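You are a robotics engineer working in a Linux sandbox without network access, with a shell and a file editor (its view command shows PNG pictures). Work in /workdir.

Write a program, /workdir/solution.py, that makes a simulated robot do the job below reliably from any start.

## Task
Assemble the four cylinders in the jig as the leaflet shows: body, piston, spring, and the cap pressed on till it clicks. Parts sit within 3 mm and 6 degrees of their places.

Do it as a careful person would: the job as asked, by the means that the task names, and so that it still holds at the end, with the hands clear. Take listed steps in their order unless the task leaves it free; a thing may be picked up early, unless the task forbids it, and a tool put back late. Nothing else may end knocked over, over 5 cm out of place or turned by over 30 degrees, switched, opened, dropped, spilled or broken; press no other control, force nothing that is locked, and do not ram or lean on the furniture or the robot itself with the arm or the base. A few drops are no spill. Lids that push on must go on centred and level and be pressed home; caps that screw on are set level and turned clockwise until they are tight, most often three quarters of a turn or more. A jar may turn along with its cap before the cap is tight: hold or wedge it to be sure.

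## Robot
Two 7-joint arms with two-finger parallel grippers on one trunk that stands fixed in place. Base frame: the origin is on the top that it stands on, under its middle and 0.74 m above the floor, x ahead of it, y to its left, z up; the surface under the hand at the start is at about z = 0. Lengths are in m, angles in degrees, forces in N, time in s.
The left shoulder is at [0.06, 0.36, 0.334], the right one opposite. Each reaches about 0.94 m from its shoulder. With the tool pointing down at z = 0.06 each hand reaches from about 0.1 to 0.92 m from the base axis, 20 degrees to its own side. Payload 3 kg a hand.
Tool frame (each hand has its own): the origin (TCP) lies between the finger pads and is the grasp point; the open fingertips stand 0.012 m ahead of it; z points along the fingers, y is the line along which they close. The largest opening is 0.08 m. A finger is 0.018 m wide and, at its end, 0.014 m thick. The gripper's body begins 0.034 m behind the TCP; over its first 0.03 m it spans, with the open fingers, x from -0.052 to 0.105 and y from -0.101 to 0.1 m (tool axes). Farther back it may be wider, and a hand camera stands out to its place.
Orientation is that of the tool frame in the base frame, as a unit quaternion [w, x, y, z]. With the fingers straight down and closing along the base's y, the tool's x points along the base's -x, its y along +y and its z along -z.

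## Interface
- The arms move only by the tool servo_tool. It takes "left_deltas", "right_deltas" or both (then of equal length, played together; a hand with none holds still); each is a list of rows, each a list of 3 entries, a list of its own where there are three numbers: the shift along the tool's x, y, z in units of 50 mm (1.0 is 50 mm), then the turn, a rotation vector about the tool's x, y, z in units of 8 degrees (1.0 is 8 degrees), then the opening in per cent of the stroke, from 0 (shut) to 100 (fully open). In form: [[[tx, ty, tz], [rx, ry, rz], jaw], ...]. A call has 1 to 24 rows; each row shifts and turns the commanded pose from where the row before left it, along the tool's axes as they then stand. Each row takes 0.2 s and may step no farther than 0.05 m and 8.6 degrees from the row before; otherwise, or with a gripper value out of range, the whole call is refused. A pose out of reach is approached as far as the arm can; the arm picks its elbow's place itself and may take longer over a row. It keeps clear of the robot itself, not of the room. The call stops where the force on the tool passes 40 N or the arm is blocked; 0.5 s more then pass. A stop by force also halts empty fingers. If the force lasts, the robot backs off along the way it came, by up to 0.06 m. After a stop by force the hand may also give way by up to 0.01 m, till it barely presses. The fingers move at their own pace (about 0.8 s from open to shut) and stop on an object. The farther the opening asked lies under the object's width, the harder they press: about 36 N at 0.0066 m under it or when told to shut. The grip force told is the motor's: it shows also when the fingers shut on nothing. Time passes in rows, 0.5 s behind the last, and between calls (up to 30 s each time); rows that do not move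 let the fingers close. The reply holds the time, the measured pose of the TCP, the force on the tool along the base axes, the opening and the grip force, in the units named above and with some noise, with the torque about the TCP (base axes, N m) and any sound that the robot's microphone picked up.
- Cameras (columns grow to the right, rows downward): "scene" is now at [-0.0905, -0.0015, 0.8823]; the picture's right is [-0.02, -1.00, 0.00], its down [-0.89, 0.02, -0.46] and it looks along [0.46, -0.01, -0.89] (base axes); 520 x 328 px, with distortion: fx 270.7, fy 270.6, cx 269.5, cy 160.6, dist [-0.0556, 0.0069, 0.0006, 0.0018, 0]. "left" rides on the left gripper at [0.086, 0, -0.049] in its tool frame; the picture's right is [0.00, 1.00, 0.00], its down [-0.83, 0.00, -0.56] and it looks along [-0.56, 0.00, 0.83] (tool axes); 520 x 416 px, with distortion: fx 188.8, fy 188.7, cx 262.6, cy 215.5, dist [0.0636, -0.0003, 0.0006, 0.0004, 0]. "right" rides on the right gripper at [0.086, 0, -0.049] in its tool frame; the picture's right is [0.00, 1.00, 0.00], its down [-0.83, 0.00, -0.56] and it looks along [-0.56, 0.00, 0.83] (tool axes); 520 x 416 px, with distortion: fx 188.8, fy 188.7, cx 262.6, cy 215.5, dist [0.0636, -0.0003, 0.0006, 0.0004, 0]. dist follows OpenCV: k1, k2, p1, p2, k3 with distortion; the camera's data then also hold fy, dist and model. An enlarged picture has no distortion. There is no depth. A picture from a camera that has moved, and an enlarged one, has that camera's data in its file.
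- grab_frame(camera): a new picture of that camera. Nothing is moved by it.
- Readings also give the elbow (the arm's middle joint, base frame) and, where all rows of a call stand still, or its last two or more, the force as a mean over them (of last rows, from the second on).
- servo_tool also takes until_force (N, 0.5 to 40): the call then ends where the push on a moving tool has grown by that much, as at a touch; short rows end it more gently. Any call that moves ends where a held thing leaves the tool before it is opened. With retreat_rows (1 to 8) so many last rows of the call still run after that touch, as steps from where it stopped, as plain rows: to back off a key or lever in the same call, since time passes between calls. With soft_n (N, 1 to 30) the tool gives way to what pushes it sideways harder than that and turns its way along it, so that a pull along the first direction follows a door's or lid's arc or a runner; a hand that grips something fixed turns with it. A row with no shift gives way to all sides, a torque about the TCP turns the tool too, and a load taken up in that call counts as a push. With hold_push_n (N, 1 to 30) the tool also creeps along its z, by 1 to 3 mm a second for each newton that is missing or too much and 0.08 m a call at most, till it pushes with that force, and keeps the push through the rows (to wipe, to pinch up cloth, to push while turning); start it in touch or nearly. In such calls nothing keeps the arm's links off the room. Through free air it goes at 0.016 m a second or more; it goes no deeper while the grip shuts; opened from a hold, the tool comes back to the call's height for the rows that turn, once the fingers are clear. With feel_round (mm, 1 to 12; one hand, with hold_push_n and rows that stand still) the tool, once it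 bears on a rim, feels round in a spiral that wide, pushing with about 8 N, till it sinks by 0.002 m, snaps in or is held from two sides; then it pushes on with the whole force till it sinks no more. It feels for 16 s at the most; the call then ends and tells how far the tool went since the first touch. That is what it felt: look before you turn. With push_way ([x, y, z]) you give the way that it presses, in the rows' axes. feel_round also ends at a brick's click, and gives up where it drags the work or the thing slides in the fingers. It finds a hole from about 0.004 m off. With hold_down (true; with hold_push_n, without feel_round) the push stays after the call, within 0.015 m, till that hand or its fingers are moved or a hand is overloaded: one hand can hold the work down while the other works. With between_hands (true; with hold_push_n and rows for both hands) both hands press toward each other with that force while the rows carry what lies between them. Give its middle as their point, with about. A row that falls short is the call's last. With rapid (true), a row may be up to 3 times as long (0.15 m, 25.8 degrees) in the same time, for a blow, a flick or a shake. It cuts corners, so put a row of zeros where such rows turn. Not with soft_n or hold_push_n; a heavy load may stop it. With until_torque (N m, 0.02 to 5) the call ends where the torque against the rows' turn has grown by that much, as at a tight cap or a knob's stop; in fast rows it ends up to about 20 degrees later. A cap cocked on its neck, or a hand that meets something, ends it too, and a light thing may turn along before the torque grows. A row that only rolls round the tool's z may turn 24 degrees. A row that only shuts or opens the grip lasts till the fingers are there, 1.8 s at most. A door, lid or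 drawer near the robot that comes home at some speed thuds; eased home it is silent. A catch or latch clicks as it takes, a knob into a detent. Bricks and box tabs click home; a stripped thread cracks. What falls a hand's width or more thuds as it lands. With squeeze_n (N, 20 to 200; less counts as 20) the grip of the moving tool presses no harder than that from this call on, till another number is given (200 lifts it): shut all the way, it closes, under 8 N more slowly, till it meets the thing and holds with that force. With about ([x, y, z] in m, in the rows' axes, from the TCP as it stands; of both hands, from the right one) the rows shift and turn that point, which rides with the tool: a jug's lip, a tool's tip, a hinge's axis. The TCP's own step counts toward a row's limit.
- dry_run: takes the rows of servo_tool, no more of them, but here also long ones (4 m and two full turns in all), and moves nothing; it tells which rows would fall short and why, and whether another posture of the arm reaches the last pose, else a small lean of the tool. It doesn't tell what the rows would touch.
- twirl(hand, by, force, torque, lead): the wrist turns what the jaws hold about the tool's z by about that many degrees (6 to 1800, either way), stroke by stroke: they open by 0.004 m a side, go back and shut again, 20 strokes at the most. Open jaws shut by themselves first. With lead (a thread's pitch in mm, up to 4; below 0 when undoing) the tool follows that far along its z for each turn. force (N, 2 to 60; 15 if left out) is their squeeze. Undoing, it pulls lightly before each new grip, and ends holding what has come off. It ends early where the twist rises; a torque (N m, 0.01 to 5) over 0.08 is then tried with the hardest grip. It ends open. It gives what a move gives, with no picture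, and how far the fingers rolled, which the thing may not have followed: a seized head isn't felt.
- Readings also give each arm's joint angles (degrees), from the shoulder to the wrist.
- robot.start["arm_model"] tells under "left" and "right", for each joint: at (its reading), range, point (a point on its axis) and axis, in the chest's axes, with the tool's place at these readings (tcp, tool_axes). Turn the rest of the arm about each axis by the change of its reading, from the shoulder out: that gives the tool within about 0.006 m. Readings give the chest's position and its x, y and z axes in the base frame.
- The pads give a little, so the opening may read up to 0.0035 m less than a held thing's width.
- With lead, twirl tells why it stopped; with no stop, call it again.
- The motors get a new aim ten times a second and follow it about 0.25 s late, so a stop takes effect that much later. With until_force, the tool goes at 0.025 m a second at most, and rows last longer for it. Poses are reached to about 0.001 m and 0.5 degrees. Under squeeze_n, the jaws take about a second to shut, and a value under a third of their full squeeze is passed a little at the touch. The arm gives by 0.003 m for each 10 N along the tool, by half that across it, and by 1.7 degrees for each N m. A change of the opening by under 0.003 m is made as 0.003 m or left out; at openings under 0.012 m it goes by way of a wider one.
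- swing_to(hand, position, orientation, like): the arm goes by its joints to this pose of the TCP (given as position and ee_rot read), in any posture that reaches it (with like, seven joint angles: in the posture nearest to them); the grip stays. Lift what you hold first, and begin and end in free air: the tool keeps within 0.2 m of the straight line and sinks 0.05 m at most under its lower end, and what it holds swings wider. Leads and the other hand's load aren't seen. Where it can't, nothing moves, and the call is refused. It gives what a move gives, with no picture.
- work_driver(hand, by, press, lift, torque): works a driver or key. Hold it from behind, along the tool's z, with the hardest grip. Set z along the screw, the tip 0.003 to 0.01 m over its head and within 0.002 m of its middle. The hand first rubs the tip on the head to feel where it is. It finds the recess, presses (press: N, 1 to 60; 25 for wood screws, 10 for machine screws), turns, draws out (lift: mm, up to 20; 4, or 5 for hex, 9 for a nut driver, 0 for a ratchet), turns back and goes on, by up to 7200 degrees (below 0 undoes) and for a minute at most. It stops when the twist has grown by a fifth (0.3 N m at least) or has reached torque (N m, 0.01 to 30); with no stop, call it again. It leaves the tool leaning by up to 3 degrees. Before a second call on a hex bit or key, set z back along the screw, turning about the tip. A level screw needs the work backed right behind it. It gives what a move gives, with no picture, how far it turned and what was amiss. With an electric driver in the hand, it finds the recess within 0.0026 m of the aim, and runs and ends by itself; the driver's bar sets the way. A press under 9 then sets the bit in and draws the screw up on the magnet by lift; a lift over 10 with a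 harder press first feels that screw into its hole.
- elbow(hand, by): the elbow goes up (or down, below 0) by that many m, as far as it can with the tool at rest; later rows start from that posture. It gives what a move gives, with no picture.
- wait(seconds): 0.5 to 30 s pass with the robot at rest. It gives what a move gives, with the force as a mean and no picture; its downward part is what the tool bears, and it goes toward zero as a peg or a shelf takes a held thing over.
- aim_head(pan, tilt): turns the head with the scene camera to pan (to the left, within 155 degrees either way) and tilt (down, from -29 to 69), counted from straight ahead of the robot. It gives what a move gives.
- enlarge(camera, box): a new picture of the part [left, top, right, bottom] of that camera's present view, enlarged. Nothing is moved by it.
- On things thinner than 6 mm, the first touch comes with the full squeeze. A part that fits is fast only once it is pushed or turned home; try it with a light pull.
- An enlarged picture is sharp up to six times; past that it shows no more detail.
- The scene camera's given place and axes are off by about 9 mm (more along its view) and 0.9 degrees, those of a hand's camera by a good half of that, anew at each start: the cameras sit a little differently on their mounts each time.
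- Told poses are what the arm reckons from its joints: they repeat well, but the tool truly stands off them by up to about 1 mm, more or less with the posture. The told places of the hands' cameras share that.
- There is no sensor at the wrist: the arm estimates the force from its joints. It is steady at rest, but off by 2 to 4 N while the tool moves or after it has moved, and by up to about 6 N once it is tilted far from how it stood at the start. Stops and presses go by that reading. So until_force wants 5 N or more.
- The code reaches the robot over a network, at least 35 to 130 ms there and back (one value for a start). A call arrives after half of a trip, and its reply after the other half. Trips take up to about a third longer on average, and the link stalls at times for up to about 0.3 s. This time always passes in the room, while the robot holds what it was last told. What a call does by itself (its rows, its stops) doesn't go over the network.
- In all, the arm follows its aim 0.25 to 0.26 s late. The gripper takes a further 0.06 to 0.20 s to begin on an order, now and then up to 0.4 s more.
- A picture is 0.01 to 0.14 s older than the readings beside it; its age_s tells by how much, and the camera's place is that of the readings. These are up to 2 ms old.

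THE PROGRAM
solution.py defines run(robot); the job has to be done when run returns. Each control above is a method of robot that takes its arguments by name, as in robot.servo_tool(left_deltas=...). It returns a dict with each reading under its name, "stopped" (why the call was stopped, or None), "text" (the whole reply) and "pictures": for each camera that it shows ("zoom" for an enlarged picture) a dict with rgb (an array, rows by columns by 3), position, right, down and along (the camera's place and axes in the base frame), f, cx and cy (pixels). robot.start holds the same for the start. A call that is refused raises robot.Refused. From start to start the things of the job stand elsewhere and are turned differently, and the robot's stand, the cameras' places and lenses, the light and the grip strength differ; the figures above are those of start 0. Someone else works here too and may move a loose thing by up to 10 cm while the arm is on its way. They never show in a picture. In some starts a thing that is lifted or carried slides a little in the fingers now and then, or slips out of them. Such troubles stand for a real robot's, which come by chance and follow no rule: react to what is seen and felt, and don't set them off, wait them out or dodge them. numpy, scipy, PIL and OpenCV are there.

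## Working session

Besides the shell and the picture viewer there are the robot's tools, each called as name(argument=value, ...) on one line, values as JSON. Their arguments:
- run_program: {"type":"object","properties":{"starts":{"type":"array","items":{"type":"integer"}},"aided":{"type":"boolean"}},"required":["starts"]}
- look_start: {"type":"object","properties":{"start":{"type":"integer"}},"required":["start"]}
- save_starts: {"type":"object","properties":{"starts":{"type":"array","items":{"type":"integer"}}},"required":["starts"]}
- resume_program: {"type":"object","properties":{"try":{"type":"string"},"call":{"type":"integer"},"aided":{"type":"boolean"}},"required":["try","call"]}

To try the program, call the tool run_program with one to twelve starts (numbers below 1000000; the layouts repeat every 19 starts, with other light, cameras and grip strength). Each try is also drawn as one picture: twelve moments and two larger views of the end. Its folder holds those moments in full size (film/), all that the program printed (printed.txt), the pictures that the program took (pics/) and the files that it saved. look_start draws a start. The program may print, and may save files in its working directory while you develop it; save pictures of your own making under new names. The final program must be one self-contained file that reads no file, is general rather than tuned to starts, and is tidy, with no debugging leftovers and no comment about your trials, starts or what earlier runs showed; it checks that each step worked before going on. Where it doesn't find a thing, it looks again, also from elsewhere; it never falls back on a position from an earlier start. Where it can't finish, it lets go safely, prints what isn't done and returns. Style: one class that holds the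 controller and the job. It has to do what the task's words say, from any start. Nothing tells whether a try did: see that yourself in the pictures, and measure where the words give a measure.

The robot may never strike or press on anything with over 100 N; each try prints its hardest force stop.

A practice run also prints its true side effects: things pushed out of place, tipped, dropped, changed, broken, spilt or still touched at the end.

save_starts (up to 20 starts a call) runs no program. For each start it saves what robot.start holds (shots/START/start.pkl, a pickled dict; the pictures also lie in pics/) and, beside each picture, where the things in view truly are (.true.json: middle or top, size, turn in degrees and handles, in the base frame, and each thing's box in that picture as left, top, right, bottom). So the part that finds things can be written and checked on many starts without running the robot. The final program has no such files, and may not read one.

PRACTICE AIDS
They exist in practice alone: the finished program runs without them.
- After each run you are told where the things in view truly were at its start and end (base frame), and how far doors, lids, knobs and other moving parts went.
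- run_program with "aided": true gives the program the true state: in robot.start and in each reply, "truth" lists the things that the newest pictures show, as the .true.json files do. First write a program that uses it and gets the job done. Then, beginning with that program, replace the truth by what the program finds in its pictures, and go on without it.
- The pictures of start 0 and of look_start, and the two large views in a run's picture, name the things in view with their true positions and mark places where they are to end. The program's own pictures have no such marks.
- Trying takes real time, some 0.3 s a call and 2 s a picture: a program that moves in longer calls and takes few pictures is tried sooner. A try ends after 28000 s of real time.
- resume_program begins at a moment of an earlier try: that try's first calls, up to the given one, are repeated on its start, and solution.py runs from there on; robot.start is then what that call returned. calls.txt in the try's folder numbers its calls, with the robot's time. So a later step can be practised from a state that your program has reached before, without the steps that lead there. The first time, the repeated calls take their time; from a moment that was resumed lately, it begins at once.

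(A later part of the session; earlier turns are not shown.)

```bash
cd /workdir && cat src/17_grasp.py src/20_motion.py src/30_travel.py src/40_calib.py
```

```text
def tip_depth(tilt):
    """How far the fingers' lowest corners lie under the TCP."""
    return 0.012 * np.cos(np.radians(tilt)) + 0.009 * abs(np.sin(np.radians(tilt)))


def righting_tilt(held):
    """The tool's tilt, within what the hand can do near the bench, that holds a part most nearly upright."""
    return float(np.clip(np.degrees(np.arctan2(held.axis[0], -held.axis[2])), *TILT_RANGE))


def lean_left(held):
    """The angle by which a held part still leans at that tilt."""
    return np.degrees(np.arccos(np.clip((tool_axes(0, righting_tilt(held)) @ held.axis)[2], -1, 1)))


def as_held(thing, place, axes):
    """A part in the frame of a tool that shuts on it here; a spring is counted whichever end up suits best."""
    held = in_tool(thing, place, axes)
    ends = [held, make_thing(held.name, held.place + held.axis * held.height, -held.axis)]
    return min(ends[:1 + (thing.name == "spring")], key=lean_left)


def grasps(thing):
    """Tool poses that take a part: (cost, place, axes). One that can't right it may still move it into the open."""
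    grip = thing.place + thing.axis * thing.grip
    tips = max(grip[2] - 0.006, lowest(thing) + 0.0015)
    for turn, tilt in itertools.product(range(0, 360, 15), (0, -10, -20, 15, 30, 42)):
        yaw = azimuth(thing.axis) + turn
        axes = tool_axes(yaw, tilt)
        if abs(axes[:, 1] @ thing.axis) > 0.3 and thing.name != "spring":
            continue
        cost = abs(tilt) / 30 + min(max(lean_left(as_held(thing, grip, axes)) - 22, 0) / 4, 8)
        for shift, lift in ((0, 0), (0, 0.004), (-0.003, 0), (0.003, 0)):
            place = np.append(grip[:2], tips + tip_depth(tilt) + lift) + heading(yaw) * shift
            yield cost + 250 * abs(shift) + (250 if stands(thing) else 600) * lift, place, axes


class Assembler:
    """Holds the controller for both arms and the job."""

    def __init__(self, robot):
        self.robot = robot
        self.state = robot.start
        self.jaw = {hand: 100.0 for hand in HANDS}
        self.mount = {camera: np.zeros(6) for camera in HANDS + ("scene",)}
        self.jig = {}
        self.load = {hand: np.zeros((0, 3)) for hand in HANDS}
        self.hand_skin = np.vstack([box_skin(low, high, 0.008) for low, high in HAND_BOXES])
        self.bench = self.heights = np.full(MAP_SHAPE, 0.18, np.float32)
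        self.parts = []
        self.seats, self.wanted, self.stacks = [], [], []
        self.lens = {camera: make_view(robot.start["pictures"][camera]) for camera in self.mount}
        self.arm = {}
        for hand in HANDS:
            model, chest = robot.start["arm_model"][hand], np.array(robot.start["chest position"])
            self.arm[hand] = SimpleNamespace(
                at=np.radians(model["at"]), range=np.radians(model["range"]), axes=unit(np.array(model["axis"])),
                points=np.array(model["point"]) + chest, tcp=np.array(model["tcp"]) + chest,
                tool=Rotation.from_matrix(np.array(model["tool_axes"]).T).as_matrix())

    # ---------------------------------------------------------------- kinematics

    def pose(self, hand):
        w, x, y, z = self.state[f"{hand}_ee_rot"]
        return np.array(self.state[f"{hand}_position"], float), Rotation.from_quat([x, y, z, w]).as_matrix()

    def joints(self, hand):
        return np.radians(self.state[f"{hand}_joint angles"])

    def shoulder(self, hand):
        return self.arm[hand].points[0]

    def outward(self, hand, point):
        """The level vector from a hand's shoulder to a point."""
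        return (np.asarray(point) - self.shoulder(hand)) * [1, 1, 0]

    def chain(self, hand, joints):
        """The tool's place and axes, and each joint's point and axis, at these joint angles."""
        arm = self.arm[hand]
        turn, shift, points, axes = np.eye(3), np.zeros(3), [], []
        for point, axis, angle in zip(arm.points, arm.axes, joints - arm.at):
            points.append(turn @ point + shift)
            axes.append(turn @ axis)
            step = turned(axes[-1] * angle)
            turn, shift = step @ turn, step @ (shift - points[-1]) + points[-1]
        return turn @ arm.tcp + shift, turn @ arm.tool, np.array(points), np.array(axes)

    def overrun(self, hand, joints, room):
        low, high = self.arm[hand].range.T
        return joints - np.clip(joints, low + room, high - room)

    def solve(self, hand, place, axes, joints):
        """The joint angles nearest to the given ones for a tool pose, or None."""
        for _ in range(20):
            tcp, tool, points, spins = self.chain(hand, joints)
            error = np.r_[place - tcp, 0.3 * tool @ turn_between(tool, axes)]
            if np.linalg.norm(error) < 5e-4:
                return joints
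            slope = np.vstack([np.cross(spins, tcp - points).T, 0.3 * spins.T])
            joints = joints + np.linalg.solve(slope.T @ slope + 2e-5 * np.eye(7), slope.T @ error)
        return None

    def strain(self, hand, joints):
        """How awkward postures are: near joint ends, with the elbow swung out or the wrist flipped."""
        over = self.overrun(hand, joints, JOINT_ROOM) / JOINT_ROOM
        strain = 4 * np.sum(over ** 2, -1) + 1.5 * joints[..., 2] ** 2 + 0.1 * joints[..., 4] ** 2
        return np.where(self.overrun(hand, joints, JOINT_LEAST_ROOM).any(-1), np.inf, strain)

    def postures(self, hand, place, axes):
        """The easiest posture of each kind for a tool pose, as (strain, joints), from a scan of the last joint."""
        tcp, _, points, spins = self.chain(hand, np.zeros(7))
        upper, fore, wrist_to_tcp = points[3] - points[0], points[4] - points[3], tcp - points[4]
        signs = np.round(spins.sum(1))
        q7 = np.tile(np.arange(*self.arm[hand].range[6], 0.03), 2) * signs[6]
        sixth = Rotation.from_matrix(axes) * Rotation.from_euler("z", -q7[:, None])
        back = sixth.inv().apply(points[0] - place + sixth.apply(wrist_to_tcp))
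        bend = (np.sum(back ** 2, 1) - upper @ upper - fore @ fore) / (2 * np.linalg.norm(upper) * np.linalg.norm(fore))
        q4 = np.arctan2(upper[0], upper[2]) - np.arctan2(fore[0], fore[2]) + np.arccos(np.clip(bend, -1, 1))
        fourth_back = -Rotation.from_euler("y", -q4[:, None]).apply(upper) - fore
        sine = -back[:, 1] / fourth_back[:, 0]
        q5 = np.arcsin(np.clip(sine, -1, 1))
        q5 = np.where(np.arange(len(q5)) < len(q5) // 2, q5, wrapped(np.pi - q5))
        q6 = wrapped(np.arctan2(fourth_back[:, 0] * np.cos(q5), fourth_back[:, 2]) - np.arctan2(back[:, 0], back[:, 2]))
        third = (sixth * Rotation.from_euler("YZY", -np.c_[q6, q5, q4])).as_matrix()
        q3 = np.arctan(-third[:, 2, 1] / (third[:, 2, 0] + 1e-12))
        second = third @ Rotation.from_euler("z", -q3[:, None]).as_matrix()
        q1, q2 = np.arctan2(-second[:, 0, 1], second[:, 1, 1]), np.arctan2(-second[:, 2, 0], second[:, 2, 2])
        joints = np.c_[q1, q2, q3, q4, q5, q6, q7] * signs
        strain = np.where((abs(bend) < 0.97) & (abs(sine) < 1), self.strain(hand, joints), np.inf)
        kinds = np.digitize(joints[:, 4], np.radians([-70, 70]))
        best = [np.argmin(np.where(kinds == kind, strain, np.inf)) for kind in np.unique(kinds[np.isfinite(strain)])]
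        return [(float(strain[k]), joints[k]) for k in sorted(best, key=lambda k: strain[k])]

    def follow(self, hand, joints, poses, room=0.7 * JOINT_LEAST_ROOM):
        """The postures along straight tool moves through these poses, or None where a joint runs out."""
        start, path = self.chain(hand, joints)[:2], [joints]
        allowed = abs(self.overrun(hand, joints, room))
        for end in poses:
            for place, axes in between(start, end, 0.04, 15):
                joints = self.solve(hand, place, axes, joints)
                if joints is None or (abs(self.overrun(hand, joints, room)) > allowed).any():
                    return None
                path.append(joints)
            start = end
        return path

    def easiest(self, options, like=None):
        """Poses, given as (cost, hand, place, axes), each with a posture, in the order of cost and strain together."""
        order = itertools.count()
        queue = sorted((cost, next(order), hand, place, axes, None) for cost, hand, place, axes in options)
        while queue:
            cost, _, hand, place, axes, joints = heapq.heappop(queue)
            if joints is not None:
                yield hand, place, axes, joints
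                continue
            for strain, joints in self.postures(hand, place, axes):
                change = abs(joints - (self.joints(hand) if like is None else like))
                total = cost + strain + 0.1 * change.max() + 0.3 * change[4]
                heapq.heappush(queue, (total, next(order), hand, place, axes, joints))

    # ---------------------------------------------------------------- motion

    def rows(self, hand, poses, step):
        rows, last = [], self.pose(hand)
        for end in poses:
            for place, axes in between(last, end, step, 8):
                shift, turn = last[1].T @ (place - last[0]), np.degrees(turn_between(last[1], axes))
                rows.append([(shift / 0.05).tolist(), (turn / 8).tolist(), self.jaw[hand]])
                last = (place, axes)
        return rows

    def servo(self, hand, rows, **options):
        """Plays rows; tells whether they all ran."""
        for first in range(0, len(rows), 24):
            self.state = self.robot.servo_tool(**{f"{hand}_deltas": rows[first:first + 24]}, **options)
            if self.state["stopped"] or "out of reach" in self.state["text"]:
                return False
        return True

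    def glide(self, hand, place, axes=None, step=0.03, **options):
        axes = self.pose(hand)[1] if axes is None else axes
        return self.servo(hand, self.rows(hand, [(np.asarray(place, float), axes)], step), **options)

    def swing(self, hand, place, axes, joints):
        x, y, z, w = Rotation.from_matrix(axes).as_quat()
        try:
            self.state = self.robot.swing_to(hand=hand, position=[float(v) for v in place],
                                             orientation=[w, x, y, z], like=np.degrees(joints).tolist())
        except self.robot.Refused:
            return False
        return not self.state["stopped"]

    def set_jaw(self, hand, opening, **options):
        self.jaw[hand] = float(np.clip(opening / STROKE, 0, 1) * 100)
        self.servo(hand, [[[0, 0, 0], [0, 0, 0], self.jaw[hand]]] * 3, **options)
        return self.state[f"{hand}_opening"]

    # ---------------------------------------------------------------- travel

    def tool_room(self, place, axes, skin):
        """How far points of the tool stay over the things on the bench and off the arms' feet."""
        points = place + skin @ axes.T
        room = np.min(points[:, 2] - self.heights[map_cells(points)])
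        low = points[points[:, 2] < 0.45, :2]
        for hand in HANDS:
            room = min(room, 2 * (np.linalg.norm(low - self.shoulder(hand)[:2], axis=1).min(initial=1) - FOOT_RADIUS))
        return room

    def arm_room(self, hand, joints):
        """How far the elbow, forearm and wrist stay off the bench, the walls and the other arm's foot."""
        points, spins = self.chain(hand, joints)[2:]
        elbow, wrist = points[3], points[4]
        middles = np.array([elbow - 0.04 * spins[3], elbow + 0.04 * spins[3], (elbow + wrist) / 2,
                            wrist - 0.04 * spins[5], wrist + 0.04 * spins[5], points[6]])
        skin = (middles[:, None] + 0.07 * unit(box_skin(-np.ones(3), np.ones(3), 1.0))).reshape(-1, 3)
        foot = self.shoulder(HANDS[1 - HANDS.index(hand)])[:2]
        return min(np.min(skin[:, 2] - self.heights[map_cells(skin)]),
                   np.linalg.norm(skin[:, :2] - foot, axis=1).min() - FOOT_RADIUS)

    def is_clear(self, hand, path, margin):
        skin = np.vstack([self.hand_skin, finger_skin(self.state[f"{hand}_opening"]), self.load[hand]])
        return all(self.tool_room(*self.chain(hand, joints)[:2], skin) > margin and self.arm_room(hand, joints) > 0
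                   for joints in path)

    def lane(self, hand, joints, height, strict=True):
        """Poses from a posture up to a height, outward too near the arm's foot, and the posture at their end."""
        place, axes = self.chain(hand, joints)[:2]
        outward = self.outward(hand, place)
        rise = max(height - place[2], 0)
        for radius, knee in itertools.product((0, 0.28, 0.32, 0.37, 0.42), (0.045, 0.02, 0.0)):
            gate = place + UP * rise + unit(outward) * max(0, radius - np.linalg.norm(outward))
            poses = [(place + UP * min(knee, rise), axes), (gate, axes)]
            path = self.follow(hand, joints, poses, 0.7 * JOINT_LEAST_ROOM * strict)
            if path and (not strict or self.is_clear(hand, path[1:], 0.0) and self.strain(hand, path[-1]) < 4):
                return poses, path[-1]
        return None

    def route(self, hand, joints):
        """A clear way to a posture: poses to leave by, the posture to swing to (or None), poses to end by."""
        now, goal = self.joints(hand), self.chain(hand, joints)[:2]

        def suits(poses, margin):
            path = self.follow(hand, now, poses)
            fits = path and self.strain(hand, path[-1]) < self.strain(hand, joints) + 0.5
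            return fits and abs(path[-1] - joints).max() < 0.6 and self.is_clear(hand, path[1:-1], margin)

        if abs(now - joints).max() < 1.0 and suits([goal], 0.008):
            return [goal], None, []
        for height in (0.11, 0.15, 0.22, 0.3, 0.36):
            out = self.lane(hand, now, height) or self.lane(hand, now, height, strict=False)
            back = self.lane(hand, joints, height)
            if out is None or back is None:
                continue
            sweep = np.linspace(out[1], back[1], 2 + int(abs(back[1] - out[1]).max() / 0.12))
            if not self.is_clear(hand, sweep[1:-1], 0.015):
                continue
            across, ending = [self.chain(hand, step)[:2] for step in sweep[1:-1]], back[0][::-1] + [goal]
            if abs(back[1] - out[1]).max() < 1.8 and suits(out[0] + across + ending, 0.0):
                return out[0] + across + ending, None, []
            if height > 0.12:
                return out[0], back[1], ending
        return None

    def travel(self, hand, place, axes, joints):
        """Takes the tool to a pose in that posture, over whatever stands between."""
        for _ in range(2):
            route = self.route(hand, joints)
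            if route is None:
                return False
            leaving, posture, ending = route
            (ending or leaving)[-1] = (place, axes)
            if self.run_through(hand, leaving) and posture is not None and self.swing(hand, *ending[0], posture):
                self.run_through(hand, ending)
            if np.linalg.norm(self.pose(hand)[0] - place) < 0.004 and abs(self.joints(hand) - joints).max() < 0.8:
                return True
        return False

    def run_through(self, hand, poses):
        return self.servo(hand, self.rows(hand, poses, 0.04))

    def go_to_best(self, options, margin=0.01, like=None):
        """Goes to the easiest of some poses that is clear."""
        clear = (choice for choice in self.easiest(options, like) if self.is_clear(choice[0], [choice[3]], margin))
        return any(self.travel(*choice) for choice in itertools.islice(clear, 5))

    def park(self, hand):
        """Raises an arm over its own foot, out of the other's way and the head camera's."""
        place, axes = self.chain(hand, PARKED)[:2]
        if abs(self.joints(hand) - PARKED).max() < 0.3 or self.travel(hand, place, axes, PARKED):
            return
        for _ in range(3):
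            here = self.pose(hand)[0]
            self.glide(hand, here + UP * max(0.36 - here[2], 0.03))
            if self.swing(hand, place, axes, PARKED):
                return
        raise RuntimeError(f"the {hand} arm could not be raised out of the way")

    def take_turn(self, hand):
        self.park(HANDS[1 - HANDS.index(hand)])

    # ---------------------------------------------------------------- cameras

    def frame(self, camera):
        self.lens[camera] = make_view(self.robot.grab_frame(camera=camera)["pictures"][camera], self.mount[camera])
        return self.lens[camera]

    def lens_at(self, hand, place, axes):
        """The model of a hand's camera with the tool at this pose."""
        lens = SimpleNamespace(**vars(self.lens[hand]))
        lens.told_place, lens.told_axes = place + axes @ CAMERA_ON_TOOL, axes @ CAMERA_AXES
        return remount(lens, self.mount[hand])

    def enlarge(self, hand, points):
        """An enlarged picture of these points from where the hand is."""
        box = box_around(self.lens_at(hand, *self.pose(hand)), points)
        reply = self.robot.enlarge(camera=hand, box=[int(round(v)) for v in box])
        return make_view(reply["pictures"]["zoom"], self.mount[hand])

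    def look_down(self, hand, point, height, yaw, like=None):
        """Brings a hand's camera over a point, or as nearly so as the arm and the things around allow."""
        outward = azimuth(self.outward(hand, point))
        slants = [np.zeros(3), 0.8 * heading(outward)]
        slants += [slant * heading(outward + way) for slant in (0.2, 0.45) for way in range(0, 360, 90)]
        options = []
        for turn, tilt, slant, more in itertools.product((0, -45, 45, -100, 100, 180), (8, 22, 36), slants, (0, 0.05, 0.11)):
            axes, eye = tool_axes(yaw + turn, tilt), point + (UP + slant) * (height + more)
            place, sight = eye - axes @ CAMERA_ON_TOOL, np.linspace(point + UP * 0.04, eye, 30)
            column, row = project(self.lens_at(hand, place, axes), point) / self.lens[hand].rgb.shape[1::-1]
            hidden = np.mean(sight[:, 2] < self.bench[map_cells(sight)] - 0.015)
            if 0.17 < row < 0.6:
                cost = abs(turn) / 60 + tilt / 60 + 5 * np.linalg.norm(slant) + 8 * more + abs(column - 0.5) + 12 * hidden
                options.append((cost, hand, place, axes))
        return self.go_to_best(options, 0.015, like)

    def find_jig(self):
        """The jig's rough pose by the head camera; the head turns if the jig isn't in view."""
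        for pan in (None, 0, -25, 25):
            if pan is not None:
                self.state = self.robot.aim_head(pan=pan, tilt=60)
            score, jig = match_strip(self.frame("scene"), (0.1, -0.5), (0.6, 0.5), np.radians(np.arange(-30, 31, 3)), 0.003)
            if score > 0.12:
                return jig
        raise RuntimeError("the jig was not found")

    def calibrate(self, hand, rough):
        """Finds a hand camera's true mount, and the jig as that arm reckons, from views of the label strip."""
        side = 1 if hand == "right" else -1
        views = []
        for roll, tilt, distance, shift in CALIBRATION_STANDS:
            aim = on_jig(rough, [shift[0], side * shift[1], 0])
            outward = self.outward(hand, aim)
            lean = turned(np.cross(UP, unit(outward)) * np.clip((0.36 - np.linalg.norm(outward)) * 4, 0, 0.6))
            axes = lean @ tool_axes(azimuth(outward) + side * roll, tilt)
            if self.go_to_best([(more * 20, hand, aim - (distance + more) * axes[:, 2], axes) for more in (0, 0.03)]):
                views.append(self.frame(hand))
        self.mount[hand], self.jig[hand] = fit_mount(views, rough)
        return views
```

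```bash
cd /workdir && cat src/50_search.py src/60_handle.py src/70_job.py dev/log.py dev/trace.py
```

```text
    # ---------------------------------------------------------------- finding the parts

    def update_map(self):
        self.heights = with_things(self.bench, self.parts + sum(self.stacks, []))

    def scan(self, hand, spots, height=0.35):
        """Enlarged views of squares of the bench, each with the whole picture from the same stand."""
        self.take_turn(hand)
        self.set_jaw(hand, STROKE)
        tiles = []
        for spot in spots:
            if self.look_down(hand, spot, height, 0):
                whole, reach = self.frame(hand), 0.34 * height
                tiles.append(self.enlarge(hand, spot + box_skin((-reach, -reach, 0), np.array([reach, reach, 0.01]), 1)))
                tiles[-1].spot, tiles[-1].reach, tiles[-1].whole = spot, reach, whole
        return tiles

    def scan_half(self, hand, shift=0.0, height=0.35):
        """Scans that side of the station on which an arm stands."""
        side = 1 if hand == "left" else -1
        spots = [on_jig(self.jig[hand], [ahead + shift, side * (aside + shift), -STRIP_HEIGHT])
                 for k, aside in enumerate((0.06, 0.19, 0.32, 0.44)) for ahead in (-0.07, 0.08, 0.23)[::(-1) ** k]]
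        return self.scan(hand, spots, height)

    def survey(self):
        """Finds the jig, calibrates both hand cameras on it, maps the bench and lists the parts."""
        for hand in HANDS:
            self.park(hand)
        rough = self.find_jig()
        self.heights = fenced(guessed_heights(rough), rough)
        self.bench = np.zeros(MAP_SHAPE, np.float32)
        tiles, hues, labels = [], [], []
        for hand in HANDS:
            self.take_turn(hand)
            labels += self.calibrate(hand, rough)
            half = self.scan_half(hand)
            hues += [bench_hue([tile.whole for tile in half], self.jig[hand])] * len(half)
            tiles += half
        jig = np.mean([self.jig[hand] for hand in HANDS], 0)
        self.bench = fenced(survey_heights([tile.whole for tile in tiles], hues), jig)
        for label in label_middles():
            colour = colour_at(labels, on_jig(jig, [label]))
            piston = "silver piston" if colour == "black" else "black piston"
            self.wanted.append([f"{colour} body", piston, "spring", "cap"])
            self.seats.append(make_thing("seat", on_jig(jig, label + [SEAT_BEHIND_STRIP, 0, 0])))
            self.stacks.append([])
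        for name in PARTS:
            self.note_parts(tiles, name)
        self.update_map()

    def missing(self, name):
        """How many parts of a kind are neither in the jig nor known on the bench."""
        return sum(self.wanted, []).count(name) - sum(thing.name == name for thing in self.parts + sum(self.stacks, []))

    def is_open(self, thing):
        """Whether a part could be here, with what is known to stand about."""
        low = ndimage.minimum(self.bench[map_cells(middle_of(thing) + 0.015 * spokes(UP, heading(0), 8))]) < 0.06
        others = self.parts + sum(self.stacks, [])
        return low and all(gap(thing, other) > 0.4 * (thing.width + other.width) + 0.004 for other in others)

    def note_parts(self, tiles, name):
        """Adds the missing parts of a kind that these views show, standing ones first."""
        for tilt in (0,) + PARTS[name][5]:
            if self.missing(name) > 0:
                for _, thing in find_parts(tiles, name, tilt, self.is_open)[:self.missing(name)]:
                    if name == "spring":
                        thing.place += UP * (self.floor_at(middle_of(thing)) - lowest(thing))
                    self.parts.append(thing)

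    def floor_at(self, point):
        """The height of the bench, or of the tray, under a point."""
        return min(self.bench[map_cells(point + 0.006 * spokes(UP, heading(0), 8))].min(), TRAY_FLOOR)

    def nearest_hand(self, point):
        return min(HANDS, key=lambda hand: abs(np.linalg.norm(self.outward(hand, point)) - 0.42))

    def search_near(self, hand, point):
        """Looks for missing parts around a point; tells whether none is missing then."""
        for offsets in ([(-0.05, 0), (0.05, 0)], [(0.06, 0.1), (-0.06, 0.1), (-0.06, -0.1), (0.06, -0.1)]):
            tiles = self.scan(hand, [np.append(point[:2] + offset, 0) for offset in offsets])
            for name in PARTS:
                self.note_parts(tiles, name)
            self.update_map()
            if not any(self.missing(name) > 0 for name in PARTS):
                return True
        return False

    def search_all(self, shift, height):
        """Looks for missing parts all over the station, from other stands than before."""
        for hand in HANDS:
            if any(self.missing(name) > 0 for name in PARTS):
                tiles = self.scan_half(hand, shift, height)
                for name in PARTS:
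                    self.note_parts(tiles, name)
                self.update_map()

    def measure(self, hand, things, reach, yaw, like=None):
        """Things as they stand now, from a close view straight down; None if they aren't seen within reach."""
        first = things[0]
        if not self.look_down(hand, middle_of(first), 0.16, yaw, like):
            return None
        view = self.enlarge(hand, middle_of(first) + (0.025 + reach) * box_skin(-np.ones(3), np.ones(3), 2) * [1, 1, 0.3])
        guesses = [first] if stands(first) else [moved([first], 0, UP * turn)[0] for turn in np.radians(np.arange(-30, 31, 6))]
        for score, seen in sightings(view, guesses, reach, 0.0005)[:1]:
            if first.name == "spring":
                return [seen] if score > 0.45 else None
            things = [seen] + moved(things, seen.place - first.place)[1:]
            things = refine([view], things, np.delete(free_ways(first), 2, 0))
            if scorer([view], things, 0.0004)()[0] > 0.4:
                return things
        return None

    # ---------------------------------------------------------------- handling

    def crowding(self, place, axes, fingers):
        """A cost for how far the fingers reach into what stands about, and for how near the hand comes to it."""
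        points = place + fingers @ axes.T
        into = np.clip(self.heights[map_cells(points)] - points[:, 2], 0, 0.02)
        return 500 * into.max() + 3000 * into.mean() + 400 * max(0.006 - self.tool_room(place, axes, self.hand_skin), 0)

    def plan(self, poses, hands, opening):
        """The best of some poses low over the bench, as (hand, place, axes, joints), or None."""
        fingers = finger_skin(opening)
        poses = [(cost + self.crowding(place, axes, fingers), place, axes) for cost, place, axes in poses]
        parked = {hand: abs(self.joints(hand) - PARKED).max() < 0.3 for hand in hands}
        options = [(cost + 0.6 * parked[hand], hand, place, axes) for cost, place, axes in poses for hand in hands]
        for hand, place, axes, joints in itertools.islice(self.easiest(options), 200):
            if self.arm_room(hand, joints) > 0 and self.hover_over(hand, place, axes, joints):
                return hand, place, axes, joints
        return None

    def hover_over(self, hand, place, axes, joints):
        """The lowest clear pose over this one from which there is a way up, as (place, axes, joints), or None."""
        for rise in (0.02, 0.035, 0.05, 0.07, 0.1, 0.14):
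            path = self.follow(hand, joints, [(place + UP * rise, axes)])
            if path and self.is_clear(hand, path[-1:], 0.01) and self.lane(hand, path[-1], 0.15):
                return place + UP * rise, axes, path[-1]
        return None

    def come_over(self, hand, place, axes, joints):
        hover = self.hover_over(hand, place, axes, joints)
        return hover is not None and self.travel(hand, *hover)

    def lower(self, hand, place, axes, stretch):
        """Goes down to a pose, feeling its way over the last stretch; returns by how much it stayed above."""
        if self.pose(hand)[0][2] < (place + stretch)[2] or self.glide(hand, place + stretch, axes, step=0.005, until_force=10):
            self.glide(hand, place, axes, step=0.00125, until_force=6)
        return self.pose(hand)[0][2] - place[2]

    def rise(self, hand, by):
        self.glide(hand, self.pose(hand)[0] + UP * by, step=0.012)

    def holds(self, hand, held):
        return -0.004 < self.state[f"{hand}_opening"] - held.width < (0.007 if held.name == "spring" else 0.002)

    def let_go(self, hand, held):
        self.set_jaw(hand, self.state[f"{hand}_opening"] + 0.012)
        self.load[hand] = np.zeros((0, 3))

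    def pick(self, thing):
        """Takes a part up: returns the hand and the part in its tool frame, or None with the part listed anew."""
        self.parts = [other for other in self.parts if other is not thing]
        self.update_map()
        opening = thing.width + 0.013
        choice = self.plan(grasps(thing), HANDS, opening)
        if choice is None:
            raise RuntimeError(f"the hands can't get at a {thing.name}")
        hand, place, axes, joints = choice
        self.take_turn(hand)
        self.heights = with_things(self.bench, self.parts + sum(self.stacks, []) + [thing])
        self.set_jaw(hand, opening)
        seen = self.measure(hand, [thing], 0.012, azimuth(-axes[:, 0]), joints)
        if seen is None:
            self.search_near(hand, thing.place)
            return None
        thing, = seen
        self.update_map()
        choice = self.plan(grasps(thing), [hand], opening)
        if choice is None or not self.come_over(hand, choice[1] - 0.018 * choice[2][:, 2], *choice[2:]):
            self.parts.append(thing)
            return None
        hand, place, axes, joints = choice
        short = self.lower(hand, place, axes, -0.018 * axes[:, 2])
        if self.state["stopped"]:
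            self.rise(hand, 0.001)
        held = as_held(thing, *self.pose(hand))
        if short < 0.007:
            self.set_jaw(hand, 0, squeeze_n=30)
            held.place[1] -= (held.place + held.axis * held.grip)[1]
            self.load[hand] = skin_of(held)[::7]
        raised = self.pose(hand)[0] + UP * 0.014
        self.servo(hand, self.rows(hand, [(raised, axes), (raised - 0.025 * axes[:, 2], axes)], 0.01))
        if short < 0.007 and self.holds(hand, held):
            return hand, held
        self.let_go(hand, held)
        self.search_near(hand, thing.place)
        return None

    def check_grip(self, hand, held):
        """A held part as it now sits in the fingers, where it may have slid; None if it is gone."""
        if not self.holds(hand, held):
            return None
        if held.name == "spring":
            self.enlarge(hand, skin_of(carried(held, *self.pose(hand))))
            return held
        place, axes = self.pose(hand)
        thing = carried(held, place, axes)
        view = self.enlarge(hand, middle_of(thing) + 0.032 * box_skin(-np.ones(3), np.ones(3), 2))
        pitch = axes[:, 1] / 0.02
        ways = np.array([np.r_[UP, 0, 0, 0], np.r_[np.cross(pitch, middle_of(thing) - place), pitch]])
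        fits = [refine([view], moved([thing], -UP * slide), ways) for slide in (0, 0.004)]
        best = max(fits, key=lambda things: scorer([view], things, 0.0004)()[0])
        return in_tool(best[0], place, axes) if scorer([view], best, 0.0004)()[0] > 0.35 else held

    def put_down(self, hand, held):
        """Sets a held part down on the bare bench, as nearly upright as the hand can, and lists it there."""
        here, tilt = self.pose(hand)[0], righting_tilt(held)
        room = ndimage.distance_transform_edt(self.heights < 0.001)[::12, ::12] * MAP_CELL
        spots = map_places()[::12, ::12]
        costs = 5 * np.linalg.norm(spots - here, axis=2) - 60 * np.minimum(room, 0.06) + 9 * (spots[..., 0] < 0.15)
        poses = []
        for cell, yaw in itertools.product(np.argsort(costs, None)[:25], range(0, 360, 30)):
            axes = tool_axes(yaw, tilt)
            height = max(0.001 - lowest(carried(held, np.zeros(3), axes)), tip_depth(tilt) + 0.0015, 0.02 * (tilt > 42))
            poses.append((costs.flat[cell] + 4, spots.reshape(-1, 3)[cell] + UP * height, axes))
        choice = self.plan(poses, [hand], held.width + 0.013)
        if choice is None or not self.come_over(*choice):
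            raise RuntimeError(f"there is no room to set a {held.name} down")
        self.lower(*choice[:3], UP * 0.012)
        thing = carried(held, *self.pose(hand))
        self.let_go(hand, held)
        self.rise(hand, 0.04)
        self.parts.append(resting(thing.name, middle_of(thing) * [1, 1, 0], 0 if stands(thing) else 90, azimuth(thing.axis)))
        self.update_map()

    def insert(self, hand, held, seat):
        """Lowers a held part into its place on a seat and lets it go; tells whether it went all the way in."""
        stack, (entry, home) = self.stacks[seat], STEPS[len(self.stacks[seat])]

        def pose_at(foot, axes):
            axes = turned(np.cross(axes @ held.axis, UP)) @ axes
            return np.append(self.seats[seat].place[:2], foot) - axes @ held.place, axes

        poses = [(0, *pose_at(home, tool_axes(yaw, righting_tilt(held)))) for yaw in range(0, 360, 15)]
        choice = self.plan([(cost, place + UP * 0.002, axes) for cost, place, axes in poses], [hand], held.width + 0.013)
        if choice is None:
            return False
        _, _, axes, joints = choice
        seen = self.measure(hand, [thing for thing in stack if thing.name != "spring"] or [self.seats[seat]], 0.005,
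                            azimuth(-axes[:, 0]), joints)
        if seen is None:
            return False
        self.seats[seat].place[:2] = seen[0].place[:2]
        if not self.come_over(hand, *pose_at(entry - 0.015, axes), joints):
            return False
        held = self.check_grip(hand, held)
        if held is None:
            return False
        place, axes = pose_at(home - 0.002 * (held.name != "spring"), axes)
        for offset in [np.zeros(3)] + [radius * way for radius in (0.0013, 0.0026) for way in spokes(UP, axes[:, 0], 4)]:
            self.glide(hand, place + offset + UP * max(self.pose(hand)[0][2] - place[2], 0), axes)
            if self.lower(hand, place + offset, axes, UP * (entry - home + 0.006)) < 0.0045:
                break
            self.rise(hand, 0.003)
        else:
            self.rise(hand, 0.03)
            return False
        self.let_go(hand, held)
        self.rise(hand, 0.04)
        stack.append(make_thing(held.name, np.append(self.seats[seat].place[:2], SPRING_AT_REST if held.name == "spring" else home)))
        self.update_map()
        return True

    def press(self, hand, seat):
        """Presses a cap home with the fingertips on both sides of the rod."""
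        self.set_jaw(hand, 0.014)
        top = self.stacks[seat][-1].place + UP * self.stacks[seat][-1].height
        choice = self.plan([(0, top + UP * 0.025, tool_axes(yaw)) for yaw in range(0, 360, 15)], [hand], 0.014)
        if choice is None or not self.come_over(*choice):
            return False
        self.lower(hand, top + UP * 0.009, choice[2], UP * 0.007)
        for _ in range(8):
            if self.state[f"{hand}_ft_force"][2] > 24:
                break
            self.servo(hand, [[[0, 0, 0.04], [0, 0, 0], self.jaw[hand]]])
        self.rise(hand, 0.04)
        return True

    # ---------------------------------------------------------------- the job

    def add_part(self, seat):
        """One try at fetching the next part for a seat and fitting it."""
        name = self.wanted[seat][len(self.stacks[seat])]
        if not any(thing.name == name for thing in self.parts):
            self.search_all(0.04, 0.3)
        choices = [thing for thing in self.parts if thing.name == name]
        if not choices:
            return
        taken = self.pick(min(choices, key=lambda thing: gap(thing, self.seats[seat]) + (not stands(thing))))
        if taken is None:
            return
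        hand, held = taken
        if lean_left(held) < 10 and self.insert(hand, held, seat):
            if name == "cap":
                self.press(hand, seat)
        elif self.holds(hand, held):
            self.put_down(hand, held)
        else:
            self.let_go(hand, held)
            self.search_near(hand, self.pose(hand)[0])

    def assemble(self):
        self.survey()
        tries = np.zeros((4, 4), int)
        while True:
            open_steps = [(len(stack), seat) for seat, stack in enumerate(self.stacks) if len(stack) < 4 and tries[seat, len(stack)] < 6]
            if not open_steps:
                break
            step, seat = min(open_steps)
            tries[seat, step] += 1
            self.add_part(seat)
        for hand in HANDS:
            self.park(hand)


def run(robot):
    Assembler(robot).assemble()


import copy, pickle, sys, time, traceback
np.set_printoptions(precision=4, suppress=True, linewidth=200)


class Logged:
    def __init__(self, robot):
        self._r = robot; self.start = robot.start; self.Refused = robot.Refused
        self.tag = ''; self.last = robot.start; self.n = 0; self.truth = []; self.out = open('log.pkl', 'wb'); self.verbose = False
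        self.t0 = time.time(); self.pics = 0

    def note(self, **kw):
        pickle.dump(dict(note=True, n=self.n, **kw), self.out); self.out.flush()

    def __getattr__(self, name):
        def call(**kw):
            self.n += 1
            try:
                r = getattr(self._r, name)(**kw)
            except self.Refused as e:
                print(f'  #{self.n} {name} REFUSED {e}'); raise
            if name == 'dry_run':
                return r
            if r.get('truth') is not None and r.get('pictures'):
                self.truth = r['truth']
            if 'left_position' in r:
                self.last = r
                extra = [l for l in r['text'].split('\n') if not l.startswith(('left', 'right', 'chest', 'head', 'time', 'truth', 'stops so far'))]
                h = kw.get('hand') or ('left' if 'left_deltas' in kw else 'right')
                if r['stopped'] or extra or self.verbose:
                    print(f'  #{self.n} {name} t={r["time"]} {h} p={r[h+"_position"]} F={r[h+"_ft_force"]} op={r[h+"_opening"]}/{r[h+"_grip_force"]} q={np.round(r[h+"_joint angles"])} stop={r["stopped"]} {extra}')
            for k, p in (r.get('pictures') or {}).items():
                self.pics += 1
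                p = dict(p); p['rgb'] = cv2.imencode('.png', np.asarray(p['rgb']))[1]
                pickle.dump(dict(n=self.n, tag=self.tag, cam=kw.get('camera'), box=kw.get('box'), pic=p, truth=r.get('truth'),
                                 state={a: b for a, b in self.last.items() if a not in ('pictures', 'text', 'arm_model', 'truth')}), self.out)
                self.out.flush()
            return r
        return call


NAMES={'black cylinder body':'black body','red cylinder body':'red body','silver cylinder body':'silver body','small silver piston':'silver piston','large black piston':'black piston','return spring':'spring','blue end cap':'cap'}
def short(x):
    if isinstance(x, SimpleNamespace) and hasattr(x, 'section'):
        return f"<{x.name} {np.round(x.place*1e3,1).tolist()} ax{np.round(x.axis,2).tolist()}>"
    if isinstance(x, np.ndarray) and x.shape == (3, 3):
        return f"R(yaw {azimuth(np.cross(x[:,1],UP)):.0f} tilt {np.degrees(np.arcsin(x[2,0])):.0f})"
    if isinstance(x, np.ndarray) and x.shape == (7,): return 'q' + str(np.round(np.degrees(x)).astype(int).tolist())
    if isinstance(x, np.ndarray) and x.shape == (3,): return str(np.round(x * 1e3, 1).tolist())
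    if isinstance(x, (list, tuple)): return '[' + (', '.join(map(short, x)) if len(x) < 6 else f'{len(x)} items') + ']'
    if isinstance(x, float): return f'{x:.4f}'
    return str(x)[:30]


def run(robot):
    R = Logged(robot); a = Assembler(R); depth = [0]
    def plain(x):
        if isinstance(x, SimpleNamespace): return x if hasattr(x, 'section') else None
        if isinstance(x, (list, tuple)): return [plain(y) for y in x] if len(x) < 20 else None
        return x if isinstance(x, (str, float, int, bool, np.ndarray, np.bool_)) else None
    def vs_truth(th):
        c = [t for t in R.truth if NAMES.get(t['name']) == th.name]
        if not c: return ''
        t = min(c, key=lambda t: np.linalg.norm(t['centre'] - middle_of(th)))
        return f" | off truth {np.round((middle_of(th) - t['centre']) * 1e3, 1).tolist()} tilt {t['tilt']}"
    def wrap(name, quiet=False):
        f = getattr(a, name)
        def g(*args, **kw):
            tag, n0 = R.tag, R.n; R.tag = name; depth[0] += 1; t0 = time.process_time()
            given = copy.deepcopy(plain(list(args))); text = short(list(args)) if name != 'plan' else ''
            try: out = f(*args, **kw)
            finally: depth[0] -= 1; R.tag = tag
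            more = ''
            if name == 'measure' and out: more = vs_truth(out[0])
            if name == 'check_grip' and out: more = vs_truth(carried(out, *a.pose(args[0])))
            if name == 'lower': text = ''; more = f" F={a.state[args[0] + '_ft_force']}"
            if name == 'calibrate': R.note(hand=args[0], mount=a.mount[args[0]], jig=a.jig[args[0]])
            if name == 'survey':
                R.note(bench=a.bench.astype(np.float16), parts=a.parts); print('wanted', [w[0] for w in a.wanted], 'missing', {n: a.missing(n) for n in PARTS if a.missing(n)})
            R.note(call=name, n0=n0, args=given, out=plain(out))
            if not quiet or not out:
                print('  ' * depth[0] + f"#{n0}-{R.n} t={R.last['time']:.0f} cpu{time.process_time() - t0:.1f} {name}{text} -> {short(out)}{more}")
            return out
        setattr(a, name, g)
    for name in 'survey calibrate search_near search_all measure plan lower pick check_grip put_down insert press add_part'.split(): wrap(name)
    for name in 'travel look_down come_over scan'.split(): wrap(name, True)
    rise = a.rise
    def after(hand, by):
        rise(hand, by)
        if R.tag in ('insert', 'press') and by == 0.04:
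            tag = R.tag; R.tag = 'after'; a.enlarge(hand, a.pose(hand)[0] * [1, 1, 0] + UP * 0.035 + 0.035 * box_skin(-np.ones(3), np.ones(3), 2)); R.tag = tag
    a.rise = after
    out = open('trace.txt', 'w'); real = sys.stdout; sys.stdout = out
    try:
        a.assemble()
    except Exception:
        traceback.print_exc(file=out); traceback.print_exc(file=real)
    finally:
        sys.stdout = real; out.close()
    print('stacks', [len(s) for s in a.stacks], 'calls', R.n, 'pics', R.pics, 'time', R.last['time'])
```

```bash
cd /workdir && cat rl.py dl.py && ls runs/016_start0 runs/016_start0/film && cut -c1-260 runs/016_start0/trace.txt | tail -60
```

```text
from t12 import *
import core,glob,os
exec(open('/workdir/dev/trace.py').read().split('def run')[0])
def run_dir(r,s): return f'/workdir/runs/{r:03d}_start{s}'
def calls(L,name): return [l for l in L if l.get('call')==name]
def pics(L,c,tag=None):
    M={l['hand']:l['mount'] for l in L if l.get('note') and 'mount' in l}; out=[]
    for l in L:
        if 'pic' in l and c['n0']<l['n']<=c['n'] and (tag is None or l['tag']==tag):
            v=make_view(l['pic'],M.get(l['cam'],np.zeros(6))); v.l=l; out.append(v)
    return out
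def tool(l,h):
    w,x,y,z=l['state'][h+'_ee_rot']; return np.array(l['state'][h+'_position']),Rotation.from_quat([x,y,z,w]).as_matrix()
def draw(v,things,s=1):
    im=bgr(v,s); p,_=outline(things,v.place)
    for u in project(v,p): cv2.circle(im,tuple(np.int32(np.rint(((u+0.5)*s-0.5)*16))),8,(0,0,255),-1,cv2.LINE_AA,4)
    return im
def nearest(l,th):
    c=[t for t in l['truth'] or [] if NAMES.get(t['name'])==th.name]
    return min(c,key=lambda t:np.linalg.norm(t['centre']-middle_of(th))) if c else None
class Fake:
    class Refused(Exception): pass
    def __init__(s,k): s.start=pickle.load(open(f'/workdir/shots/{k%19}/start.pkl','rb'))
import pickle,cv2,numpy as np,glob
np.set_printoptions(precision=4,suppress=True,linewidth=200)
def load(run):
    if isinstance(run,int): run=glob.glob(f'/workdir/runs/{run:03d}_*')[0]
    L=[]
    with open(run+'/log.pkl','rb') as f:
        while True:
            try: l=pickle.load(f)
            except Exception: break
            if 'pic' in l: l['pic']['rgb']=cv2.imdecode(l['pic']['rgb'],1)
            L.append(l)
    return L
def bgr(v,s=1):
    a=v.rgb if hasattr(v,'rgb') else v['pic']['rgb']
    im=np.ascontiguousarray(np.clip(a,0,255).astype(np.uint8)[...,::-1])
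    return im if s==1 else cv2.resize(im,None,fx=s,fy=s,interpolation=cv2.INTER_CUBIC)
def views(L,tag,rigid=True):
    import core
    M={l['hand']:l['mount'] for l in L if l.get('note') and 'mount' in l}
    out=[]
    for l in L:
        if l.get('tag')==tag and 'pic' in l:
            v=core.make_view(l['pic'],M.get(l['cam'],np.zeros(6))); v.l=l; out.append(v)
    return out
def jigs(L): return {l['hand']:l['jig'] for l in L if l.get('note') and 'jig' in l}
def ortho(v,low,high,z,step):
    import core
    g=core.level_grid(low,high,z,step); u=core.project(v,g)
    im=core.sample(v.rgb,u)*core.in_picture(v,u)[...,None]
    return np.ascontiguousarray(np.clip(im,0,255).astype(np.uint8)[::-1,::-1,::-1])

def recal(L):
    import core
    for l in L:
        if l.get('note') and 'mount' in l:
            l['mount'],l['jig']=core.fit_mount([v for v in views(L,'cal') if v.l['cam']==l['hand']],l['jig'])
    return L
runs/016_start0:
calls.txt
film
film.png
log.pkl
pics
printed.txt
solution.py
trace.txt

runs/016_start0/film:
00_0s.png
01_17s.png
02_32s.png
03_49s.png
04_71s.png
05_93s.png
06_122s.png
07_147s.png
08_173s.png
09_207s.png
10_233s.png
11_261s.png
    #156-156 t=186 cpu0.2 plan -> [right, [287.4, 342.0, 31.0], R(yaw -15 tilt 0), q[73, 57, -1, 75, 1, 48, 87]]
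    #157-159 t=192 cpu0.0 lower -> -0.0004 F=[-0.8, 0.4, -0.9]
  #153-161 t=196 cpu0.6 pick[<silver body [286.8, 340.6, 3.0] ax[0.0, 0.0, 1.0]>] -> [right, <silver body [0.3, 0.1, 27.6] ax[-0.0, -0.01, -1.0]>]
    #161-161 t=196 cpu0.0 plan -> [right, [297.9, -53.9, 43.6], R(yaw 45 tilt -0), q[52, 15, 0, 157, -3, 9, 9]]
    #161-163 t=200 cpu0.1 measure[right, [<seat [297.7, -54.1, 14.0] ax[0.0, 0.0, 1.0]>], 0.0050, 45.0003, q[52, 15, 0, 157, -3, 9, 9]] -> [<seat [297.8, -53.0, 14.0] ax[0.0, 0.0, 1.0]>]
    #164-165 t=201 cpu0.1 check_grip[right, <silver body [0.3, 0.1, 27.6] ax[-0.0, -0.01, -1.0]>] -> <silver body [0.4, 0.1, 26.5] ax[-0.0, -0.01, -1.0]> | off truth [0.6, 0.2, -0.5] tilt 0
  #168 servo_tool t=206.1 right p=[0.2981, -0.053, 0.0403] F=[-0.4, 0.9, 1.0] op=0.0384/27.7 q=[ 42.  16.   7. 156. -14.   8.  18.] stop=stopped in row 9 (right hand): the force on the tool changed by as much as was asked; the commanded pose now lies on the ro
    #166-168 t=206 cpu0.0 lower -> 0.0018 F=[-0.4, 0.9, 1.0]
  #161-171 t=209 cpu0.3 insert[right, <silver body [0.3, 0.1, 27.6] ax[-0.0, -0.01, -1.0]>, 2] -> True
#153-171 t=209 cpu0.9 add_part[2] -> None
    #171-171 t=209 cpu0.2 plan -> [right, [358.9, 341.5, 32.8], R(yaw 0 tilt 0), q[66, 63, 2, 65, -2, 53, 68]]
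    #172-174 t=214 cpu0.2 measure[right, [<black body [358.9, 341.5, 4.8] ax[0.0, 0.0, 1.0]>], 0.0120, -0.0000, q[66, 63, 2, 65, -2, 53, 68]] -> [<black body [359.3, 342.7, 4.8] ax[0.0, 0.0, 1.0]>] | off truth [0.3, 0.7, 0.3] tilt 0
    #174-174 t=214 cpu0.2 plan -> [right, [359.3, 342.7, 32.8], R(yaw -30 tilt 0), q[69, 63, -4, 64, 4, 53, 95]]
    #175-177 t=221 cpu0.0 lower -> -0.0002 F=[0.7, 0.6, 0.5]
  #171-179 t=224 cpu0.6 pick[<black body [358.9, 341.5, 4.8] ax[0.0, 0.0, 1.0]>] -> [right, <black body [0.9, -0.1, 27.8] ax[-0.0, 0.0, -1.0]>]
    #179-179 t=224 cpu0.0 plan -> [right, [298.4, -122.5, 43.8], R(yaw -30 tilt -0), q[44, 11, 0, 165, -2, 4, 76]]
    #179-181 t=230 cpu0.2 measure[right, [<seat [297.7, -122.1, 14.0] ax[0.0, 0.0, 1.0]>], 0.0050, -30.0002, q[44, 11, 0, 165, -2, 4, 76]] -> [<seat [298.1, -121.6, 14.0] ax[0.0, 0.0, 1.0]>]
    #182-183 t=231 cpu0.1 check_grip[right, <black body [0.9, -0.1, 27.8] ax[-0.0, 0.0, -1.0]>] -> <black body [0.7, -0.1, 28.6] ax[0.0, 0.0, -1.0]> | off truth [0.0, -0.1, -0.5] tilt 0
  #186 servo_tool t=235.3 right p=[0.2986, -0.122, 0.0462] F=[-0.1, 0.3, -2.1] op=0.0394/27.1 q=[ 44.  10.   2. 165.   1.   4.  74.] stop=stopped in row 8 (right hand): the force on the tool changed by as much as was asked; the commanded pose now lies on the r
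    #184-186 t=235 cpu0.0 lower -> 0.0056 F=[-0.1, 0.3, -2.1]
  #189 servo_tool t=239.3 right p=[0.2975, -0.1214, 0.0425] F=[1.2, 0.3, 1.4] op=0.0394/28.2 q=[ 45.  11.   0. 165.   0.   4.  75.] stop=stopped in row 8 (right hand): the force on the tool changed by as much as was asked; the commanded pose now lies on the ro
    #188-189 t=239 cpu0.0 lower -> 0.0019 F=[1.2, 0.3, 1.4]
  #179-192 t=242 cpu0.4 insert[right, <black body [0.9, -0.1, 27.8] ax[-0.0, 0.0, -1.0]>, 3] -> True
#171-192 t=242 cpu0.9 add_part[3] -> None
    #192-192 t=242 cpu0.3 plan -> [right, [336.7, -221.0, 42.4], R(yaw -60 tilt 0), q[56, 11, -16, 166, 47, 4, 52]]
    #193-195 t=246 cpu0.1 measure[right, [<silver piston [336.7, -221.0, 4.4] ax[0.0, 0.0, 1.0]>], 0.0120, -60.0000, q[56, 11, -16, 166, 47, 4, 52]] -> [<silver piston [336.7, -221.1, 4.4] ax[0.0, 0.0, 1.0]>] | off truth [-0.3, 0.9, -0.1] tilt 0
    #195-195 t=246 cpu0.2 plan -> [right, [336.7, -221.1, 42.4], R(yaw -60 tilt 0), q[56, 11, -16, 166, 47, 4, 52]]
    #198-200 t=256 cpu0.0 lower -> -0.0002 F=[1.6, 1.0, -0.4]
  #192-202 t=261 cpu0.8 pick[<silver piston [336.7, -221.0, 4.4] ax[0.0, 0.0, 1.0]>] -> [right, <silver piston [-0.1, -0.1, 37.8] ax[-0.0, 0.0, -1.0]>]
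    #202-202 t=261 cpu0.0 plan -> [right, [298.3, 82.5, 56.8], R(yaw 60 tilt -0), q[63, 23, -1, 136, 1, 21, 1]]
        #202-202 t=261 cpu0.4 travel[right, [337.6, 150.5, 126.0], R(yaw 60 tilt 8), q[63, 26, -1, 114, 1, 48, 1]] -> False
        #202-202 t=261 cpu0.4 travel[right, [329.1, 135.8, 108.9], R(yaw 60 tilt 22), q[62, 32, -1, 105, 1, 65, 1]] -> False
        #202-202 t=261 cpu0.4 travel[right, [337.6, 150.5, 176.0], R(yaw 60 tilt 8), q[63, 21, -2, 113, 1, 54, 1]] -> False
        #202-202 t=261 cpu0.4 travel[right, [318.8, 118.0, 96.3], R(yaw 60 tilt 36), q[62, 39, -1, 96, 1, 81, 1]] -> False
        #202-202 t=261 cpu0.4 travel[right, [329.1, 135.8, 158.9], R(yaw 60 tilt 22), q[62, 27, -1, 104, 1, 70, 1]] -> False
      #202-202 t=261 cpu1.8 look_down[right, [298.4, 82.7, 26.5], 0.1600, 59.9996, q[63, 23, -1, 136, 1, 21, 1]] -> False
    #202-202 t=261 cpu1.8 measure[right, [<black body [298.4, 82.7, 14.0] ax[0.0, 0.0, 1.0]>], 0.0050, 59.9996, q[63, 23, -1, 136, 1, 21, 1]] -> None
  #202-202 t=261 cpu1.9 insert[right, <silver piston [-0.1, -0.1, 37.8] ax[-0.0, 0.0, -1.0]>, 0] -> False
    #202-202 t=261 cpu0.3 plan -> [right, [530.0, -380.0, 38.8], R(yaw 90 tilt -0), q[-2, 23, -1, 141, 2, 16, -94]]
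      #202-202 t=261 cpu0.4 travel[right, [530.0, -380.0, 58.8], R(yaw 90 tilt -0), q[-1, 19, -1, 142, 2, 18, -94]] -> False
    #202-202 t=261 cpu0.4 come_over[right, [530.0, -380.0, 38.8], R(yaw 90 tilt -0), q[-2, 23, -1, 141, 2, 16, -94]] -> False
Traceback (most recent call last):
  File "solution.py", line 1467, in run
    a.assemble()
    ~~~~~~~~~~^^
  File "solution.py", line 1365, in assemble
    self.add_part(seat)
    ~~~~~~~~~~~~~^^^^^^
  File "solution.py", line 1443, in g
    try: out = f(*args, **kw)
               ~^^^^^^^^^^^^^
  File "solution.py", line 1351, in add_part
    self.put_down(hand, held)
    ~~~~~~~~~~~~~^^^^^^^^^^^^
  File "solution.py", line 1443, in g
    try: out = f(*args, **kw)
               ~^^^^^^^^^^^^^
  File "solution.py", line 1272, in put_down
    raise RuntimeError(f"there is no room to set a {held.name} down")
RuntimeError: there is no room to set a silver piston down
```

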